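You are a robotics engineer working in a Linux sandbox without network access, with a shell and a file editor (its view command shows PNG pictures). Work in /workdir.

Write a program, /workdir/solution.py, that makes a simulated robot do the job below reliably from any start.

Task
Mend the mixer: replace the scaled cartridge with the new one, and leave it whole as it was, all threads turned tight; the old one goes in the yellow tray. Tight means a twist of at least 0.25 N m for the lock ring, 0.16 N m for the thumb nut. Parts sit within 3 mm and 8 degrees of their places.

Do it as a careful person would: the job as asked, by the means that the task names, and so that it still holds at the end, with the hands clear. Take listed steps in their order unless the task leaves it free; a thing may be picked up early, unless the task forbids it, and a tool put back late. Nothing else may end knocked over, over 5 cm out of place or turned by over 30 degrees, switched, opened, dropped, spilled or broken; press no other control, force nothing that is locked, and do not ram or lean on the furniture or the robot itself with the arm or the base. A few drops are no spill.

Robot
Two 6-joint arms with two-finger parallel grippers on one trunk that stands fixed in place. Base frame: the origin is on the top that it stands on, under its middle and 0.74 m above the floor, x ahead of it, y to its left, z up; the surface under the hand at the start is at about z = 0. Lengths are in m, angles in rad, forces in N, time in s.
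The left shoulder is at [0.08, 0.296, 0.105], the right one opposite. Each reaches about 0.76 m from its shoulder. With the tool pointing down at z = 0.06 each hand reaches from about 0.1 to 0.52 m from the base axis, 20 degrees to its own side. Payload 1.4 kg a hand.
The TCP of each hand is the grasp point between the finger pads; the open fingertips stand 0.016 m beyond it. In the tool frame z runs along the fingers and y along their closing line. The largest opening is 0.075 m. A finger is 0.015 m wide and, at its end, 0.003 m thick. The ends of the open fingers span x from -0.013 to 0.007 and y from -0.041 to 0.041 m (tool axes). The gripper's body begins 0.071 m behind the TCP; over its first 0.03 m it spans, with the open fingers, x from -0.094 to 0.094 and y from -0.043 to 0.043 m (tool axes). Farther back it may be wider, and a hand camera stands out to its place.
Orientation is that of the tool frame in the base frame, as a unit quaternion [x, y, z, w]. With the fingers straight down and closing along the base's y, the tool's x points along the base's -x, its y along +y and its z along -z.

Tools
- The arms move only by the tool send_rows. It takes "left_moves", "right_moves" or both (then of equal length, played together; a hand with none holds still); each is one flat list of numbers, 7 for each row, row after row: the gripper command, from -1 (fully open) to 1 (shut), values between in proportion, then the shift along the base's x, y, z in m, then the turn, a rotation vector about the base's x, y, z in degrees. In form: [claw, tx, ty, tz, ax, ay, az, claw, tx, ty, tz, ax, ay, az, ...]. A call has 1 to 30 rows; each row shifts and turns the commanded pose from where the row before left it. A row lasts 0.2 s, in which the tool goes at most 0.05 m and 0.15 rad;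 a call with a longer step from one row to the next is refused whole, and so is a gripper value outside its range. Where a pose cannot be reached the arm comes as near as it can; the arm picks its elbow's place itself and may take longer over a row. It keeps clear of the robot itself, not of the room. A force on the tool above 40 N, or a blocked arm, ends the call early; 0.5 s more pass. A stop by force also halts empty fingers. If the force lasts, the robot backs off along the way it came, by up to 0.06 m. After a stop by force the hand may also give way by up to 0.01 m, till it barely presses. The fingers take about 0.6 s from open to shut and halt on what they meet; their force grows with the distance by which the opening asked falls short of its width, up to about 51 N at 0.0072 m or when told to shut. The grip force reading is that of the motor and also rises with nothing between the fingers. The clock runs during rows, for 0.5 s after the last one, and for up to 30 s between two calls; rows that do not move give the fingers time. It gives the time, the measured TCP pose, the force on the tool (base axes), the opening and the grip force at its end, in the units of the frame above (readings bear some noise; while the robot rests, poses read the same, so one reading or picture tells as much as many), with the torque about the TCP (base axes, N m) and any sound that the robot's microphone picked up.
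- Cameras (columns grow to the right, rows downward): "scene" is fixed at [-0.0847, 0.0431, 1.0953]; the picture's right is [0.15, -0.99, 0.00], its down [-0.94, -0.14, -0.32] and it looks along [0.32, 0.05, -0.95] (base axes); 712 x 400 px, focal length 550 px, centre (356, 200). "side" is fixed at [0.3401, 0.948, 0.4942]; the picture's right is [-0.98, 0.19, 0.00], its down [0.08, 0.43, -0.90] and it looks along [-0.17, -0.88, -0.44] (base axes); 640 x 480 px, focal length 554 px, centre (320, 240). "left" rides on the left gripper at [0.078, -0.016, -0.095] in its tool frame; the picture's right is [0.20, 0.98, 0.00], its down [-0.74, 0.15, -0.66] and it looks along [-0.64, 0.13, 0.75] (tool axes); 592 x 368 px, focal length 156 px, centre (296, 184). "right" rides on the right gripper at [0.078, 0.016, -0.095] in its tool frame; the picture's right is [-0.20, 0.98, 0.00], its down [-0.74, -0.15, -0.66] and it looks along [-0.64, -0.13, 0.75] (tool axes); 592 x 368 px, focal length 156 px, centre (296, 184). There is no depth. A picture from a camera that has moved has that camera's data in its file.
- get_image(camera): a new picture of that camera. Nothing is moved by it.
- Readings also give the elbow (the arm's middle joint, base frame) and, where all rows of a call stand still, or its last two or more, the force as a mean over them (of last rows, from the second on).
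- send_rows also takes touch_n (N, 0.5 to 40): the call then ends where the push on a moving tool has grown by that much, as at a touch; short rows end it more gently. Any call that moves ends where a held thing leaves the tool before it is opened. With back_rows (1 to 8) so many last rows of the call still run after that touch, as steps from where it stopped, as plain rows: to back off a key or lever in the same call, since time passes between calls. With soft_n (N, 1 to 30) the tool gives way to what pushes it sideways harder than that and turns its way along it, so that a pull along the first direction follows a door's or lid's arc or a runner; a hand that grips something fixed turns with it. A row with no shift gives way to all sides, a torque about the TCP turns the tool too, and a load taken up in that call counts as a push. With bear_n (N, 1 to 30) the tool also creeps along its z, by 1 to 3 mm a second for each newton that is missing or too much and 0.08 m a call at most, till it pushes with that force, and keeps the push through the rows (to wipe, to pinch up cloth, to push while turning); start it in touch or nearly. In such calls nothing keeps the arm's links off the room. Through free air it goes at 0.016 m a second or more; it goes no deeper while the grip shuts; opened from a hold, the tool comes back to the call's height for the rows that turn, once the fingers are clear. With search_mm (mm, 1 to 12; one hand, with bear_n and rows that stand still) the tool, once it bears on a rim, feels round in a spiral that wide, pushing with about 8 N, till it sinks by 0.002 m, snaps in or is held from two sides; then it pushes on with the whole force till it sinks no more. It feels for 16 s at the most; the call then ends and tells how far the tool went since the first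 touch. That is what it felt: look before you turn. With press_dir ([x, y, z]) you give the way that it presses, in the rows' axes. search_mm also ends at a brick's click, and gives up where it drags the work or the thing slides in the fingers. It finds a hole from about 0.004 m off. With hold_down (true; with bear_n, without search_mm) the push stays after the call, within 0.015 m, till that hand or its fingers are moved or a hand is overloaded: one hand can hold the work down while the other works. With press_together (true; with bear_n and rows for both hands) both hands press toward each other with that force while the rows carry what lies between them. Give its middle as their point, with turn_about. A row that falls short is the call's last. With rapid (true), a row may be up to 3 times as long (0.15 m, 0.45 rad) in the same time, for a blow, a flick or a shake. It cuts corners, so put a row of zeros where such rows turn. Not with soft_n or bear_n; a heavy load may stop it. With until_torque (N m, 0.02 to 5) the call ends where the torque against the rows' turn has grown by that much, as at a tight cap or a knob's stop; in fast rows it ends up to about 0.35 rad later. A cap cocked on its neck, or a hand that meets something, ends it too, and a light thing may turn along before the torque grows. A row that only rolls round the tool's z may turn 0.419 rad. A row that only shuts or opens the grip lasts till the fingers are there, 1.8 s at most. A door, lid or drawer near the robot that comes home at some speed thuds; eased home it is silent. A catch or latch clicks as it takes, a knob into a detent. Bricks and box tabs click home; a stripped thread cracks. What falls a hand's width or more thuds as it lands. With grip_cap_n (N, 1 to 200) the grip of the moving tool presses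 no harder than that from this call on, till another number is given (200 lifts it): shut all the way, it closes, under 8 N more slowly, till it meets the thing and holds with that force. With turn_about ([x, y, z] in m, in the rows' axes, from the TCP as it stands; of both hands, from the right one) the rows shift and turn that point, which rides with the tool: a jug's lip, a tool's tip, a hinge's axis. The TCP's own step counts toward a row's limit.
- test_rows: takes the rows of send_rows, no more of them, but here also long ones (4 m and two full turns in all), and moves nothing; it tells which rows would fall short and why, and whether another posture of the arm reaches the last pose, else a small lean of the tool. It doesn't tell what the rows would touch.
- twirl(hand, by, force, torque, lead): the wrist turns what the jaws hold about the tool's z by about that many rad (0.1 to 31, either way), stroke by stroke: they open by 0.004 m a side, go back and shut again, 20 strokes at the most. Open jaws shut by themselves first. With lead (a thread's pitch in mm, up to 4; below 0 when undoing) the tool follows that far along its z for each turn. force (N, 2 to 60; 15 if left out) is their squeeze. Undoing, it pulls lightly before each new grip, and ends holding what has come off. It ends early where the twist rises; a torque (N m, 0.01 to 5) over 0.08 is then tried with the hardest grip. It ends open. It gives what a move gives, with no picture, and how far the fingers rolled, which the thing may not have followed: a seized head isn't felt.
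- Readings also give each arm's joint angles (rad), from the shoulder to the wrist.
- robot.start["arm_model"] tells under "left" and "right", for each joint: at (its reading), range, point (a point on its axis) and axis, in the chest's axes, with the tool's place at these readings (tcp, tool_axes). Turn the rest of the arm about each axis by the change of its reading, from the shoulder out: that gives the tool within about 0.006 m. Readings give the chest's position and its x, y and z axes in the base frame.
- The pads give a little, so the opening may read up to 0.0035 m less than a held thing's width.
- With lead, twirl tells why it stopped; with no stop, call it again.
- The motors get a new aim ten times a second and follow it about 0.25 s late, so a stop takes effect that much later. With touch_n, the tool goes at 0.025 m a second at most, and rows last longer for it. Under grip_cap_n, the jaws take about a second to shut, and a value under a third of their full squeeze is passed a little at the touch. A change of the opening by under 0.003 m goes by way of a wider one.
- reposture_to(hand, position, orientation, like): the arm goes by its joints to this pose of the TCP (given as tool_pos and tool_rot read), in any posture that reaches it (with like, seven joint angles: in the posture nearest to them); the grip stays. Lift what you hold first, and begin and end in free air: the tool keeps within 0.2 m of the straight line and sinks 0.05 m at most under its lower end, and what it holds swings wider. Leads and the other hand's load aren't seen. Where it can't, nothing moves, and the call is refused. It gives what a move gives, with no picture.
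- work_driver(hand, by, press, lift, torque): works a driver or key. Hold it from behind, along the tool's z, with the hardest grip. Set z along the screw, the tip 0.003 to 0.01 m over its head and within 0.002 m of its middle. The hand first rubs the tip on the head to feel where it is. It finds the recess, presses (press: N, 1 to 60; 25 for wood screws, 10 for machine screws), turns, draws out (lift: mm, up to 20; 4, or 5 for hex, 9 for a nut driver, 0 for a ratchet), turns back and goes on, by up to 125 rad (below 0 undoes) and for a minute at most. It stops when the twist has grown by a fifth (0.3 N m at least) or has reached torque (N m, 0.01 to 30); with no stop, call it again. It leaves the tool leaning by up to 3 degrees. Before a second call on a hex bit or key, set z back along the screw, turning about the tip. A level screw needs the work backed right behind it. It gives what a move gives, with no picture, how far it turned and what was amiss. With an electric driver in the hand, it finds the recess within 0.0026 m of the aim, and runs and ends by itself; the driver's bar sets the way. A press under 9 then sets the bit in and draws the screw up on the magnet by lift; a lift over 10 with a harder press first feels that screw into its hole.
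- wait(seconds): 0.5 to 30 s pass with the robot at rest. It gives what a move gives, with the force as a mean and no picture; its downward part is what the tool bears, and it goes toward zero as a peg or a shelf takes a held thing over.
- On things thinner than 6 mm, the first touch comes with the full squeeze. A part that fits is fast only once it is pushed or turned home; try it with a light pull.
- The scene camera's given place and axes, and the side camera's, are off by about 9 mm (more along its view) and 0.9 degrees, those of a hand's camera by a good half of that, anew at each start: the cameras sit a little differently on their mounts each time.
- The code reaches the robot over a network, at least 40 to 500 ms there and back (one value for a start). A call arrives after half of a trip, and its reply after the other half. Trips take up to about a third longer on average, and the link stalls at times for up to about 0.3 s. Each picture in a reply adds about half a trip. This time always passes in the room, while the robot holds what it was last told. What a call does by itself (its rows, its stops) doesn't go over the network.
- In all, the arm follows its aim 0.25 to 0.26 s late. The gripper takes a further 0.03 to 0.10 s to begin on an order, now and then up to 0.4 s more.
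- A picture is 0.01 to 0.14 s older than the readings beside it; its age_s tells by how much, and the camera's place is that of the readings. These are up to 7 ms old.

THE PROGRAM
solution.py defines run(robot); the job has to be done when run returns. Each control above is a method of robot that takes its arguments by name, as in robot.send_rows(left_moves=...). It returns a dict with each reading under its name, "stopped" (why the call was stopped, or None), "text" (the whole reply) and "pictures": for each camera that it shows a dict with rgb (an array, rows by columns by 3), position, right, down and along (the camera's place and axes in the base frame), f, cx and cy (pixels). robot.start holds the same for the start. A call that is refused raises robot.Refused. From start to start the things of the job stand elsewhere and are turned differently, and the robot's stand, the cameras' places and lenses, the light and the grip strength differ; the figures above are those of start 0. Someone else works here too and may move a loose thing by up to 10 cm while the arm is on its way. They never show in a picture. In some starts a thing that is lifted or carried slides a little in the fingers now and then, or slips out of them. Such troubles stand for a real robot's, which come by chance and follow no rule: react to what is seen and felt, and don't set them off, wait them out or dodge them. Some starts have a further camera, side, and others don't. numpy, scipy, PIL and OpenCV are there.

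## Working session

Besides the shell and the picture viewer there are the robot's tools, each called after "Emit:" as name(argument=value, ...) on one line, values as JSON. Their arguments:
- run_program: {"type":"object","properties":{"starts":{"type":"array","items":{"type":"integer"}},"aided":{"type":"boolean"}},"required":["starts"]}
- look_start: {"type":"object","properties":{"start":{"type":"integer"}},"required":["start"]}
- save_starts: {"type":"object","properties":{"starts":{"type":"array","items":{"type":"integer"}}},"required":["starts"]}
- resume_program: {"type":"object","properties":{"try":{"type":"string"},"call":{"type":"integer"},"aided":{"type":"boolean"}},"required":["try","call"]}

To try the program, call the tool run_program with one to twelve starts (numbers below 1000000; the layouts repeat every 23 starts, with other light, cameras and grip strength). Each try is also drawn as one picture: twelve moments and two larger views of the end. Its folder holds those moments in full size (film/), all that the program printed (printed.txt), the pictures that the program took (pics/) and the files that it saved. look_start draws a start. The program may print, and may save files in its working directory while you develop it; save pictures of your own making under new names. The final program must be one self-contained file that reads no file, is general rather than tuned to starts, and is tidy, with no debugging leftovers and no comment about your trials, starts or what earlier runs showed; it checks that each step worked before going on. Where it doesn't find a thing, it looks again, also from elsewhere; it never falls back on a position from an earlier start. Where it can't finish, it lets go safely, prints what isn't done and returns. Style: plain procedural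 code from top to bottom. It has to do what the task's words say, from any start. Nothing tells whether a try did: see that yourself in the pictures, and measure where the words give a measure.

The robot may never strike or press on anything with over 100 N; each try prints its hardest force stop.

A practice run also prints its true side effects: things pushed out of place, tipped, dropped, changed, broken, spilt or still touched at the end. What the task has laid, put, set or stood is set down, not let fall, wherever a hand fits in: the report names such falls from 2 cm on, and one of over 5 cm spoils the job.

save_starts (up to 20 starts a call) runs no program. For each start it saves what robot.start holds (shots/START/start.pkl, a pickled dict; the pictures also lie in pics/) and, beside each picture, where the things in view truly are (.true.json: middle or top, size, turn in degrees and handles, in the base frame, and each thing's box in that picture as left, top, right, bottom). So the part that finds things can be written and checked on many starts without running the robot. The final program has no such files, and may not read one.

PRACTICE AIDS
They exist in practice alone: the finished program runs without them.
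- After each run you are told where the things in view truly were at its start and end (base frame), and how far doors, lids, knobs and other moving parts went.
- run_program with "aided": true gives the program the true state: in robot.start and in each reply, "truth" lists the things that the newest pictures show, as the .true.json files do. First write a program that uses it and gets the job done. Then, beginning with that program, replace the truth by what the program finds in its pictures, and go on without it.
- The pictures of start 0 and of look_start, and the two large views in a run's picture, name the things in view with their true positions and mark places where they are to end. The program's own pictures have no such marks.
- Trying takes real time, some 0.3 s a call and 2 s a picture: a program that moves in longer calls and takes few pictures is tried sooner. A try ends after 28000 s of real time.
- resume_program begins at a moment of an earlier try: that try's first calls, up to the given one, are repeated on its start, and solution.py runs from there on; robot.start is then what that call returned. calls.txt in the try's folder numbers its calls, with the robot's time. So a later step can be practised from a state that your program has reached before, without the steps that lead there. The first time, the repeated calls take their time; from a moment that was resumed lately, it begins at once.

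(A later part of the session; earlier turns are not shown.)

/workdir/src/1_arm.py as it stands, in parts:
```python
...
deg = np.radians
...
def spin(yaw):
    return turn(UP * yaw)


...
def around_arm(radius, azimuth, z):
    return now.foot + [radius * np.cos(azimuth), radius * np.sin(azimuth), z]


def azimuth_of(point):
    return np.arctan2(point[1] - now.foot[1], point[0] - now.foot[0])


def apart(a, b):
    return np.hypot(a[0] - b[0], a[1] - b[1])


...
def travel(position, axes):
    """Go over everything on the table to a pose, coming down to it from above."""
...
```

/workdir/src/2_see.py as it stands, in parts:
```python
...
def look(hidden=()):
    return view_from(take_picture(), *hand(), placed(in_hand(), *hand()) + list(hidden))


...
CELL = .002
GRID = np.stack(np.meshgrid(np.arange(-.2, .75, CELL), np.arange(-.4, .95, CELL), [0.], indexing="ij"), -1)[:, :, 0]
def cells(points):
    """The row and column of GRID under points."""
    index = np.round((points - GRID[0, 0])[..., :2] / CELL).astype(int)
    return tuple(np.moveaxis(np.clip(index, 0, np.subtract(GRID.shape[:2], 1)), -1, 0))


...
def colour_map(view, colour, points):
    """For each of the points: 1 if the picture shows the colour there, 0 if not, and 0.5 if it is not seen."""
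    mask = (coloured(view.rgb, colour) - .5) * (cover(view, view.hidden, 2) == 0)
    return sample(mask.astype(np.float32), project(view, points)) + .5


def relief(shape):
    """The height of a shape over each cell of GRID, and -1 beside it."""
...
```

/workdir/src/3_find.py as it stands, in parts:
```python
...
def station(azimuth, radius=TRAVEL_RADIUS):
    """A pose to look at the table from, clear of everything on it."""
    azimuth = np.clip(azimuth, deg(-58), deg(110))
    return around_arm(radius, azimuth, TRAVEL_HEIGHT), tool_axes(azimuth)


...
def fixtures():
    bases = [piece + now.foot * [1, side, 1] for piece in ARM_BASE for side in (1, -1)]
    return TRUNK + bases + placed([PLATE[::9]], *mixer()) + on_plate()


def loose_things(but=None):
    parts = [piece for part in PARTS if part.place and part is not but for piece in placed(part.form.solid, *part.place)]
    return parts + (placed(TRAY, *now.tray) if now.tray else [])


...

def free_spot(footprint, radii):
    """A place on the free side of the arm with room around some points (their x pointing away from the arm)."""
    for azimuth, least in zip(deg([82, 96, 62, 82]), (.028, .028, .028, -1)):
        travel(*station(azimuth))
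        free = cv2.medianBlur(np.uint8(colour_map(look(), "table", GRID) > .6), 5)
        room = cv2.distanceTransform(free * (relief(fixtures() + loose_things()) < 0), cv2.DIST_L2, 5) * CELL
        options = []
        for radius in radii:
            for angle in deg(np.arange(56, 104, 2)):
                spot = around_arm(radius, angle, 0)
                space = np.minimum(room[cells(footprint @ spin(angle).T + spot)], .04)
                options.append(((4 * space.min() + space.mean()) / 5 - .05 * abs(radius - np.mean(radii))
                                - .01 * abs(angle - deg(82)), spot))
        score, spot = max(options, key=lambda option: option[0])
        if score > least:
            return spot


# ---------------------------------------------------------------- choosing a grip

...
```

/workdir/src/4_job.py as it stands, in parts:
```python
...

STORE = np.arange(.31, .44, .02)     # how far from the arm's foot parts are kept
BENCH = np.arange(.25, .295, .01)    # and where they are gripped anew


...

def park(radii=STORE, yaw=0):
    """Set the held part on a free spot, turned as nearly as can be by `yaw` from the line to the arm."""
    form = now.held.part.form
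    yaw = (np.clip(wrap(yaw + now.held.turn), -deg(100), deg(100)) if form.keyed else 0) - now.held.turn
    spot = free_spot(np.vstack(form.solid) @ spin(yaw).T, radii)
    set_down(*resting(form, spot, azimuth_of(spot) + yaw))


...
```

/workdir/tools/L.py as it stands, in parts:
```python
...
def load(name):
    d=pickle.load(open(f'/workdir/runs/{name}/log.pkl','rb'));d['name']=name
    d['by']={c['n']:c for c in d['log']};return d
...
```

```bash
cd /workdir && cat dev/x3.py && echo ------- && cat dev/x6.py && echo ------ && cat dev/spy.py && echo ----- && cat tools/rec.py
```

```text
# ---- experiment: forced slip-outs
import random as _random
_X = dict(left=None, done=set(), step=None)
_P = .6
_hold0 = hold
def hold(part, *a):
    _hold0(part, *a)
    _X["left"] = None
    if _X["step"] not in _X["done"]:
        _X["done"].add(_X["step"])
        if _X["rng"].random() < _P and _X["step"][0] != "straighten":
            _X["left"] = _X["rng"].randint(5, 26)
_persist0 = persist
def persist(step, part):
    _X["step"] = step.__name__, part.name
    return _persist0(step, part)
_send0 = send
def send(rows, **options):
    if _X["left"] is not None and now.held:
        if _X["left"] < len(rows) - 1:
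            k, _X["left"] = _X["left"], None
            claw = 1 - 2 * min(opening() + .009, .075) / .075
            rest = (list(rows[k:k + 2]) + [[0] * 7] * 2)[:3]
            _say("FORCED DROP", now.held.part.name, "row", k)
            print("FORCED", now.robot.n, now.held.part.name, end=" ")
            _send0(list(rows[:k]) + [[claw] + list(r[1:]) for r in rest[:2]] + [[claw] + [0] * 6] + [[1] + [0] * 6] * 3)
            now.aim = now.q
            _say("   at", _rel(), _mm(hand()[0]), opening())
            return False
        _X["left"] -= len(rows) - 1
    return _send0(rows, **options)
_run0 = run
def run(robot):
    _X["rng"] = _random.Random(int(1e6 * sum(robot.start["left_tool_pos"])) + _SEED)
    _run0(robot)
_SEED = 1
-------


# ---- experiment: flip each part, then stand it up
def _flip(part, tilt):
    real = part.form
    part.form = SimpleNamespace(**dict(vars(real), tilt=deg(tilt)))
    part.forms.append(part.form)
    if part is HANDLE: _REV[0] = True
    if part is NEW: part.form.width = .0187
    try: tumble(part)
    finally:
        part.forms.pop(); part.form = real
        if _REV[0]: _REV[0] = False
_REV = [False]
_tumble0 = tumble
def tumble(part):
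    global SWING
    keep = SWING
    if _REV[0]: SWING = SWING[::-1]
    try: _tumble0(part)
    finally: SWING = keep
def _run(robot):
    get_ready(robot)
    look_around()
    k = int(1e4 * robot.start["left_tool_pos"][0]) % 2
    for part, tilt in ((NUT, (180, 90)[k]), (HANDLE, 180), (DOME, (90, 180)[k]), (COLLAR, 90), (RING, (180, 90)[k]), (NEW, 90)):
        _T["_last"] = part
        try:
            fetch(part) if part is NEW else take_off(part)
            _flip(part, tilt)
            _say("FLIPPED", part.name, tilt)
            n = now.robot.n
            stand_up(part)
            print(part.name, tilt, "->", _true(part)["tilt"], now.robot.n - n, "calls;", end=" ")
            if part is not NEW:
                fetch(part); park()
        except Stuck as e:
            print(part.name, "STUCK", e, end="; ")
            if now.held: park()
    withdraw()
------

# ---- development logger
import copy, functools, pickle, traceback, time as _time
_LOG, _T, _DEPTH = [], {}, [0]
_NAMES = {"old cartridge": "scaled cartridge", "handle": "mixer handle"}
_CENTRE = {"old cartridge": [-.00135, 0, .043], "new cartridge": [-.00135, 0, .043], "lock ring": [0, 0, .008], "limit collar": [0, 0, .0045],
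           "cover dome": [0, 0, .0165], "handle": [-.032, 0, .01], "thumb nut": [0, 0, .008]}
_mm = lambda v: str(np.round(np.array(v, float) * 1000, 1).tolist()).replace(" ", "")
_idx = lambda part: [f is part.form for f in part.forms].index(True)


def _state():
    s = {k: v for k, v in vars(now).items() if k not in ("robot", "reading", "heard", "fitted", "held")}
    s["fitted"] = [p.name for p in now.fitted]
    s["held"] = now.held and dict(vars(now.held), part=now.held.part.name)
    return copy.deepcopy((s, {p.name: (_idx(p), p.place) for p in PARTS}))


def _restore(state):
    s, parts = copy.deepcopy(state)
    by = {p.name: p for p in PARTS}
    for name, (k, place) in parts.items(): by[name].form, by[name].place = by[name].forms[k], place
    s["fitted"] = [by[n] for n in s["fitted"]]
    s["held"] = s["held"] and SimpleNamespace(**dict(s["held"], part=by[s["held"]["part"]]))
    vars(now).update(s)


class _Spy:
    def __init__(self, robot):
        self._r, self.start, self.Refused, self.n = robot, robot.start, robot.Refused, 0
        for t in robot.start.get("truth", []): _T[t["name"]] = t

    def __getattr__(self, name):
        def call(**kw):
            before = _state()
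            stack = [f.name for f in traceback.extract_stack()[:-1] if f.name in globals() and not f.name.startswith("_")]
            try: r = getattr(self._r, name)(**kw)
            except self.Refused as e:
                _say("REFUSED", name, stack[-4:], e); raise
            self.n += 1
            d = {k: v for k, v in r.items() if k != "pictures"}
            d.update(n=self.n, call=name, kw=kw, before=before, stack=stack)
            for cam, p in r.get("pictures", {}).items():
                d["picture"] = {**p, "rgb": cv2.imencode(".png", np.asarray(p["rgb"]))[1].tobytes()}
            _LOG.append(d)
            for t in r.get("truth", []): _T[t["name"]] = dict(t, n=self.n)
            extra = [l for l in r["text"].split("\n") if l and not l.startswith(("t:", "left_", "right_", "chest", "left joints", "right joints"))]
            if name == "send_rows" and (extra or r["stopped"]) or r.get("stopped"): _say("!!", stack[-4:], r["stopped"], str(extra)[:300])
            return r
        return call


def _say(*a):
    with open("trace.txt", "a") as f:
        print("%4d %s" % (getattr(getattr(now, "robot", None), "n", 0), " " * _DEPTH[0]), *a, file=f)


def _true(part):
    return _T.get(_NAMES.get(part.name, part.name))


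def _middle(part, form):
    axes = turn([0, form.tilt, 0])
    whole = np.vstack(part.forms[0].solid if form.tilt == 0 or part not in (OLD, NEW) else [BARREL] + NECK + SPINDLE)
    return axes @ _CENTRE[part.name] - UP * (whole @ axes.T)[:, 2].min()


def _err(part, position, axes, form=None):
    t = _true(part)
    if not t: return "-"
    form = form or part.form
    c = position + axes @ _middle(part, form)
    m = _T.get("_m")
    if m is not None and apart(c, mixer()[0]) < .05: c = c - mixer()[0] + m
    return "true-est %s yaw %.0f tilt %s age %d" % (_mm((t["centre"] - c) @ spin(heading(hand()[1]))), np.degrees(wrap(deg(t["yaw"] + 90) - heading(axes))) * form.keyed, t["tilt"], now.robot.n - t.get("n", 0))


def _held():
    return ("HELD " + _err(now.held.part, *held_pose())) if now.held else ""


def _wrap(name, after=None, enter=False):
    f = globals()[name]

    @functools.wraps(f)
    def _g(*a, **k):
        if enter:
            _say(name, getattr(a[0], "name", "") if a else "", "t=%.0f" % now.reading["t"] if hasattr(now, "reading") else ""); _DEPTH[0] += 1
        try: r = f(*a, **k)
        except Stuck as e:
            if not hasattr(e, "said"): e.said = True; _say("RAISE", type(e).__name__, e)
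            raise
        finally: _DEPTH[0] -= enter
        if after: _say(name, after(r, *a))
        return r
    globals()[name] = _g


def _rel():
    return _mm((hand()[0] - mixer()[0]) @ spin(heading(hand()[1])))


def _fit(r):
    if not r: return "none"
    part = next(p for p in PARTS if any(f is r.form for f in p.forms))
    return "%s/%.0f n=%d share %.2f score %.2f x %s size %.3f %s" % (part.name, np.degrees(r.form.tilt), getattr(r, "count", 0), getattr(r, "share", 0), getattr(r, "score", 0), _mm(r.x[:3]), r.x[4], _err(part, *resting(r.form, r.x[:3], r.x[3]), r.form))


def _where(part):
    t = _true(part)
    return "%s %s yaw %s tilt %s age %d" % (part.name, t["centre"], t["yaw"], t["tilt"], now.robot.n - t.get("n", 0)) if t else ""


_F = {}
_fo = fit_outline
def fit_outline(*a):
    _F["f"] = _fo(*a); return _F["f"]
for _n in ("remove", "put_on", "park", "discard", "fetch", "take", "lower_into_place", "screw_down", "find_mixer", "find_slot", "recover", "stand_up", "tumble", "straighten", "withdraw"):
    if _n in globals(): _wrap(_n, enter=True)
_wrap("calibrate_camera", lambda r: "%s %s share %.2f" % (r, _mm(now.mount), _F["f"].share))
_wrap("locate", lambda r, *a: "%s%d %.2f hand %s play %s %s" % ("" if r else "FAILED ", _F["f"].count, _F["f"].share, _rel(), np.round(now.estimate[LASTING:] * 1000).astype(int).tolist(), _held()))
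_wrap("find_mixer", lambda r: _mm(now.estimate[:LASTING]))
_wrap("search", lambda r, *a: _fit(r) + ("" if r else " " + _where(a[0])))
_cmp, _SC = compare, []
def compare(*a):
    r = _cmp(*a); _SC.append(r.score); return r
_rec = recognise
def recognise(part, forms, views, near):
    del _SC[:]; r = _rec(part, forms, views, near)
    if len(views) > 1 or len(forms) > 1: _say("recognise", len(views), np.round(_SC, 2).tolist(), _fit(r))
    return r
_wrap("track", lambda r, *a: _fit(r))
_wrap("inspect", lambda r, *a: _fit(r))
_wrap("feel_table", lambda r, fit, *a: "z %.1f lowest %.1f %s" % (1000 * fit.x[2], 1000 * (np.vstack(fingers(opening())) @ hand()[1].T + hand()[0])[:, 2].min(), _fit(fit)))
_wrap("hold", lambda r, *a: "%s %s" % (_mm(now.held.position), _held()))
_wrap("bearing", lambda r, *a: "%.0f blue %.2f true %s" % (np.degrees(r[0]), r[1], [float(np.degrees(wrap(deg(_T[k]["yaw"] + 90))).round()) for k in ("new cartridge", "mixer handle") if k in _T]))
_wrap("choose_grip", lambda r, part: "%s roll %.0f" % (np.degrees(r).round(), np.degrees(wrap(heading(part.place[1]) + r[0] - azimuth_of(part.place[0])))))
_wrap("close_on", lambda r, part, *a: "%s w %.4f f %.0f hand %s" % (r, opening(), now.reading["left_gripper_force"], _rel() if apart(hand()[0], mixer()[0]) < .05 else _mm(hand()[0])))
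_wrap("press_down", lambda r, *a: "%s z %.1f F %s %s" % (r, 1000 * held_pose()[0][2] if now.held else 1000 * hand()[0][2], now.reading["left_ft_force"], _held()))
_wrap("comes_off", lambda r: "%s %s" % (r, _where(_T["_last"]) if "_last" in _T else ""))
_wrap("is_seated", lambda r, part: "%s %s" % (r, _where(part)))
_wrap("let_go", lambda r, *a: _where(_T["_last"]) if "_last" in _T else "")
_wrap("free_spot", lambda r, *a: _mm(r))
_wrap("see_tray", lambda r: "%s true %s" % (r and _mm(now.tray[0]), _T.get("scrap tray", {}).get("centre")))
_wrap("screw_down", lambda r, part: "Tz %s" % [d["left_ft_torque"][2] for d in _LOG if d["stack"][-3:-1] == ["screw_down", "follow"] and d["before"][0]["fitted"][-1] == part.name])
_persist = persist
def persist(step, part):
    _T["_last"] = part; return _persist(step, part)
_run = run
def run(robot):
    spy = _Spy(robot)
    if "thumb nut" in _T: _T["_m"] = at_height(_T["thumb nut"]["centre"], 0).round(2)
    t0 = _time.time()
    try: _run(spy)
    except Exception: print(traceback.format_exc()[-900:])
    finally:
        _say("end t=%.0f real %.0f cpu %.0f est %s" % (now.reading["t"], _time.time() - t0, _time.process_time(), _mm(now.estimate[:LASTING])))
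        pickle.dump(dict(start={k: v for k, v in robot.start.items() if k != "pictures"}, log=_LOG, end=_state()), open("log.pkl", "wb"))
-----
exec(open('/workdir/tools/L.py').read())
NM={"old cartridge": "scaled cartridge", "handle": "mixer handle"}
for name in sorted(os.path.basename(os.path.dirname(p)) for a in sys.argv[1:] for p in glob.glob(f'/workdir/runs/{a}*/log.pkl')):
    L=load(name);log=L['log'];m=np.round([t for t in L['start']['truth'] if t['name']=='cover dome'][0]['centre'],2)*[1,1,0]
    for i,c in enumerate(log[:-1]):
        if 'recover' in log[i+1]['stack'] and 'recover' not in c['stack'] and c['before'][0]['held']:
            pn=c['before'][0]['held']['part'];k=NM.get(pn,pn);at(L,c['n'],True)
            ts=[(d['n'],t) for d in log[i:i+40] for t in d.get('truth',[]) if t['name']==k]
            j=i+1
            while j<len(log)-1 and 'recover' in log[j]['stack']:j+=1
            t=ts[0][1] if ts else None;u=ts[min(4,len(ts)-1)][1] if ts else None
            print(name[4:],c['n'],pn,'/'.join(c['stack'][3:-2])[-40:],'hand-mixer',((hand()[0]-mixer()[0])*1000).round().astype(int).tolist(),'lands',u and ((u['centre']-m)*1000).round().astype(int).tolist(),u and u['tilt'],'abs',u and u['centre'],'recover calls',j-i)
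```

```bash
cd /workdir && cat tools/L.py && ls runs/034_start0 && ls shots | head -50
```

```text
"""exec(open('tools/L.py').read()); L=load('024_start6'); pic=at(L,n) restores state before call n"""
import glob,pickle,copy,sys,os
for _f in sorted(glob.glob('/workdir/src/*.py')):exec(open(_f).read())
np.set_printoptions(precision=4,suppress=True,linewidth=200)
def load(name):
    d=pickle.load(open(f'/workdir/runs/{name}/log.pkl','rb'));d['name']=name
    d['by']={c['n']:c for c in d['log']};return d
def truth(L,n):
    T={t['name']:t for t in L['start'].get('truth',[])}
    for c in L['log'][:n]:
        for t in c.get('truth',[]):T[t['name']]=t
    return T
def raw(c):return cv2.imdecode(np.frombuffer(c['picture']['rgb'],np.uint8),1)
def picture_of(c):
    p=c['picture'];return SimpleNamespace(rgb=balanced(raw(c)),f=p['f'],centre=np.array([p['cx'],p['cy']])-.5)
def at(L,n,after=False):
    global take_picture
    c=L['by'][n]
    st,parts=copy.deepcopy((L['by'][n+1]['before'] if n+1 in L['by'] else L['end']) if after else c['before'])
    by={p.name:p for p in PARTS}
    if isinstance(parts,dict):
        for name,(k,place) in parts.items():by[name].form,by[name].place=by[name].forms[k],place
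        st['fitted']=[by[n_] for n_ in st['fitted']]
        st['held']=st['held'] and SimpleNamespace(**dict(st['held'],part=by[st['held']['part']]))
    else:
        for p in parts:by[p.name].place=p.place;by[p.name].form=by[p.name].forms[0]
        st['fitted']=[by[p.name] for p in st['fitted']]
        if st.get('held'):st['held'].part=by[st['held'].part.name]
        st['tray']=None;st['tray_lean']=LEAN
    vars(now).clear();vars(now).update(st)
    rd=[d for d in L['log'][:n-(not after)] if 'left_tool_pos' in d]
    now.reading=rd[-1] if rd else L['start']
    if 'picture' in c:
        pic=picture_of(c);take_picture=lambda:pic;return pic
def pics(L,*words):return [c['n'] for c in L['log'] if 'picture' in c and all(w in c['stack'] for w in words)]
def draw(c,shapes=(),view=None,zoom=2,crop=None,text=''):
    im=cv2.resize(raw(c)[...,::-1],None,fx=zoom,fy=zoom,interpolation=cv2.INTER_CUBIC)
    for k,sh in enumerate(shapes):
        for piece in sh:
            px=(project(view,in_front(view,piece))+.5)*zoom-.5
            if len(px):cv2.polylines(im,[cv2.convexHull(np.round(px*16).astype(np.int32))],True,[(0,0,255),(255,0,255),(0,255,255),(255,255,0)][k%4],1,cv2.LINE_AA,4)
    if crop:x,y,w,h=[int(v*zoom) for v in crop];x=max(0,x);y=max(0,y);im=im[y:y+h,x:x+w]
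    im=im.copy();cv2.putText(im,f"{c['n']} {text}",(4,16),0,.5,(255,255,255),1);return im
def mont(ims,cols,path):
    h=max(i.shape[0] for i in ims);w=max(i.shape[1] for i in ims);rows=-(-len(ims)//cols);o=np.zeros((rows*h,cols*w,3),np.uint8)
    for k,i in enumerate(ims):o[k//cols*h:k//cols*h+i.shape[0],k%cols*w:k%cols*w+i.shape[1]]=i
    cv2.imwrite(path,o)
def calls(L,a,b):
    for c in L['log'][a-1:b]:
        at(L,c['n'],True);T={t['name']:(t.get('centre'),t.get('yaw'),t.get('tilt')) for t in c.get('truth',[])}
        print(c['n'],'/'.join(c['stack'][2:-1])[-50:],c['call'][:4],len(c['kw'].get('left_moves',[]))//7,(hand()[0]*1000).round(1),'w',c.get('left_gripper_width'),c.get('left_gripper_force'),'F',c.get('left_ft_force'),c.get('left_ft_torque'),c.get('stopped') or '',[l for l in c['text'].split('\n') if 'heard' in l],*[T.get(k) for k in WATCH])
WATCH=[]
def mcalls(L,a,b,name):
    """hand/held relative to the mixer axis (world axes), mm"""
    m=np.round([t for t in L['start']['truth'] if t['name']=='cover dome'][0]['centre'],2)*[1,1,0]
    for c in L['log'][a-1:b]:
        at(L,c['n'],True);t=truth(L,c['n'])[name];p=held_pose()[0] if now.held else hand()[0]
        print(c['n'],'/'.join(c['stack'][3:-1])[-34:].ljust(34),'est',((p-mixer()[0])*1000).round(1),'true',((t['centre']-m)*1000).round(),t['yaw'],t['tilt'],'aim-q',((now.aim-now.q)*1000).round().astype(int),'F',c.get('left_ft_force'),c.get('left_ft_torque',[0,0,''])[2],[l for l in c['text'].split('\n') if 'heard' in l] or '')
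calls.txt
film
film.png
log.pkl
pics
printed.txt
solution.py
trace.txt
0
1
10
11
12
13
14
15
16
17
18
19
2
20
21
22
3
4
5
6
7
8
9
```

```bash
cd /workdir && python3 - <<'E'
import re
p='src/3_find.py';s=open(p).read()
old=s[s.index('def free_spot'):s.index('# ---------------------------------------------------------------- choosing a grip')]
new='''def free_spot(footprint, area):
    """A place in an area with room around some points (their x pointing away from the arm)."""
    for azimuth, least in zip(deg([82, 96, 62, 82]), (.028, .028, .028, -1)):
        travel(*station(azimuth))
        free = cv2.medianBlur(np.uint8(colour_map(look(), "table", GRID) > .6), 5)
        room = cv2.distanceTransform(free * (relief(fixtures() + loose_things()) < 0), cv2.DIST_L2, 5) * CELL
        spots, scores = [around_arm(radius, angle, 0) for radius, angle in area], []
        for spot in spots:
            space = np.minimum(room[cells(footprint @ spin(azimuth_of(spot)).T + spot)], .04)
            scores.append((4 * space.min() + space.mean()) / 5 - .04 * apart(spot, np.mean(spots, 0)))
        if max(scores) > least:
            return spots[np.argmax(scores)]


'''
s=s.replace(old,new);open(p,'w').write(s)
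p='src/4_job.py';s=open(p).read()
s=s.replace('''STORE = np.arange(.31, .44, .02)     # how far from the arm's foot parts are kept
BENCH = np.arange(.25, .295, .01)    # and where they are gripped anew
''','''# Where parts are kept, and where they are gripped anew, as distances and azimuths from the arm's foot.
STORE = list(product(np.arange(.33, .455, .01), deg(np.arange(62, 103, 2))))
BENCH = list(product(np.arange(.25, .295, .01), deg(np.arange(76, 97, 2))))
''')
s=s.replace('def park(radii=STORE, yaw=0):','def park(area=STORE, yaw=0):').replace('spin(yaw).T, radii)','spin(yaw).T, area)')
open(p,'w').write(s)
E
./mk.sh dev dev/x3.py; python3 - <<'E'
import json,glob,numpy as np
for s in range(23):
    T={}
    for f in glob.glob(f'/workdir/shots/{s}/pics/*.true.json'):
        d=json.load(open(f))
        for t in (d if isinstance(d,list) else d.get('things',[])): T[t['name']]=t
    def ra(n):
        t=T.get(n)
        if not t: return None
        c=np.array(t.get('centre') or t.get('top'))[:2]-[.06,.3];return round(float(np.hypot(*c)),2),int(np.degrees(np.arctan2(c[1],c[0])))
    print(s,'new',ra('new cartridge'),'tray',ra('scrap tray'),'leaflet',ra('leaflet'),'mixer',ra('cover dome'))
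E
```

```text
1746 solution.py
undefined: [] unused: []
call unused locals {'cam'}
0 new (0.24, -71) tray (0.4, -42) leaflet (0.42, 11) mixer (0.21, -29)
1 new (0.31, -71) tray (0.48, -69) leaflet (0.59, 15) mixer (0.32, -28)
2 new (0.26, -42) tray (0.48, -55) leaflet (0.63, 29) mixer (0.28, -10)
3 new (0.28, -69) tray (0.44, -75) leaflet (0.44, 23) mixer (0.27, -33)
4 new (0.25, -33) tray (0.33, -49) leaflet (0.64, 24) mixer (0.28, -10)
5 new (0.25, -68) tray (0.54, -65) leaflet (0.52, 3) mixer (0.27, -33)
6 new (0.21, -60) tray (0.39, -77) leaflet (0.46, 14) mixer (0.27, -33)
7 new (0.2, -48) tray (0.44, -72) leaflet (0.55, 21) mixer (0.25, -23)
8 new (0.44, -56) tray (0.26, -51) leaflet (0.52, 16) mixer (0.3, -19)
9 new (0.21, -64) tray (0.42, -61) leaflet (0.5, 26) mixer (0.32, -28)
10 new (0.29, -71) tray (0.48, -58) leaflet (0.55, 8) mixer (0.25, -23)
11 new (0.35, -53) tray (0.42, -66) leaflet (0.49, 29) mixer (0.32, -28)
12 new (0.47, -66) tray (0.51, -50) leaflet (0.51, 7) mixer (0.32, -28)
13 new (0.27, -53) tray (0.43, -66) leaflet (0.5, 29) mixer (0.32, -28)
14 new (0.24, -54) tray (0.4, -72) leaflet (0.53, 22) mixer (0.32, -28)
15 new (0.24, -56) tray (0.5, -56) leaflet (0.6, 8) mixer (0.32, -28)
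16 new (0.3, -56) tray (0.47, -66) leaflet (0.61, 12) mixer (0.32, -28)
17 new (0.26, -44) tray (0.53, -64) leaflet (0.57, 6) mixer (0.32, -28)
18 new (0.3, -55) tray (0.51, -57) leaflet (0.55, 7) mixer (0.32, -28)
19 new (0.34, -67) tray (0.51, -66) leaflet (0.56, 11) mixer (0.32, -28)
20 new (0.38, -70) tray (0.47, -51) leaflet (0.51, 8) mixer (0.32, -28)
21 new (0.44, -71) tray (0.61, -59) leaflet (0.43, 24) mixer (0.27, -48)
22 new (0.42, -65) tray (0.54, -55) leaflet (0.38, 24) mixer (0.27, -48)
```

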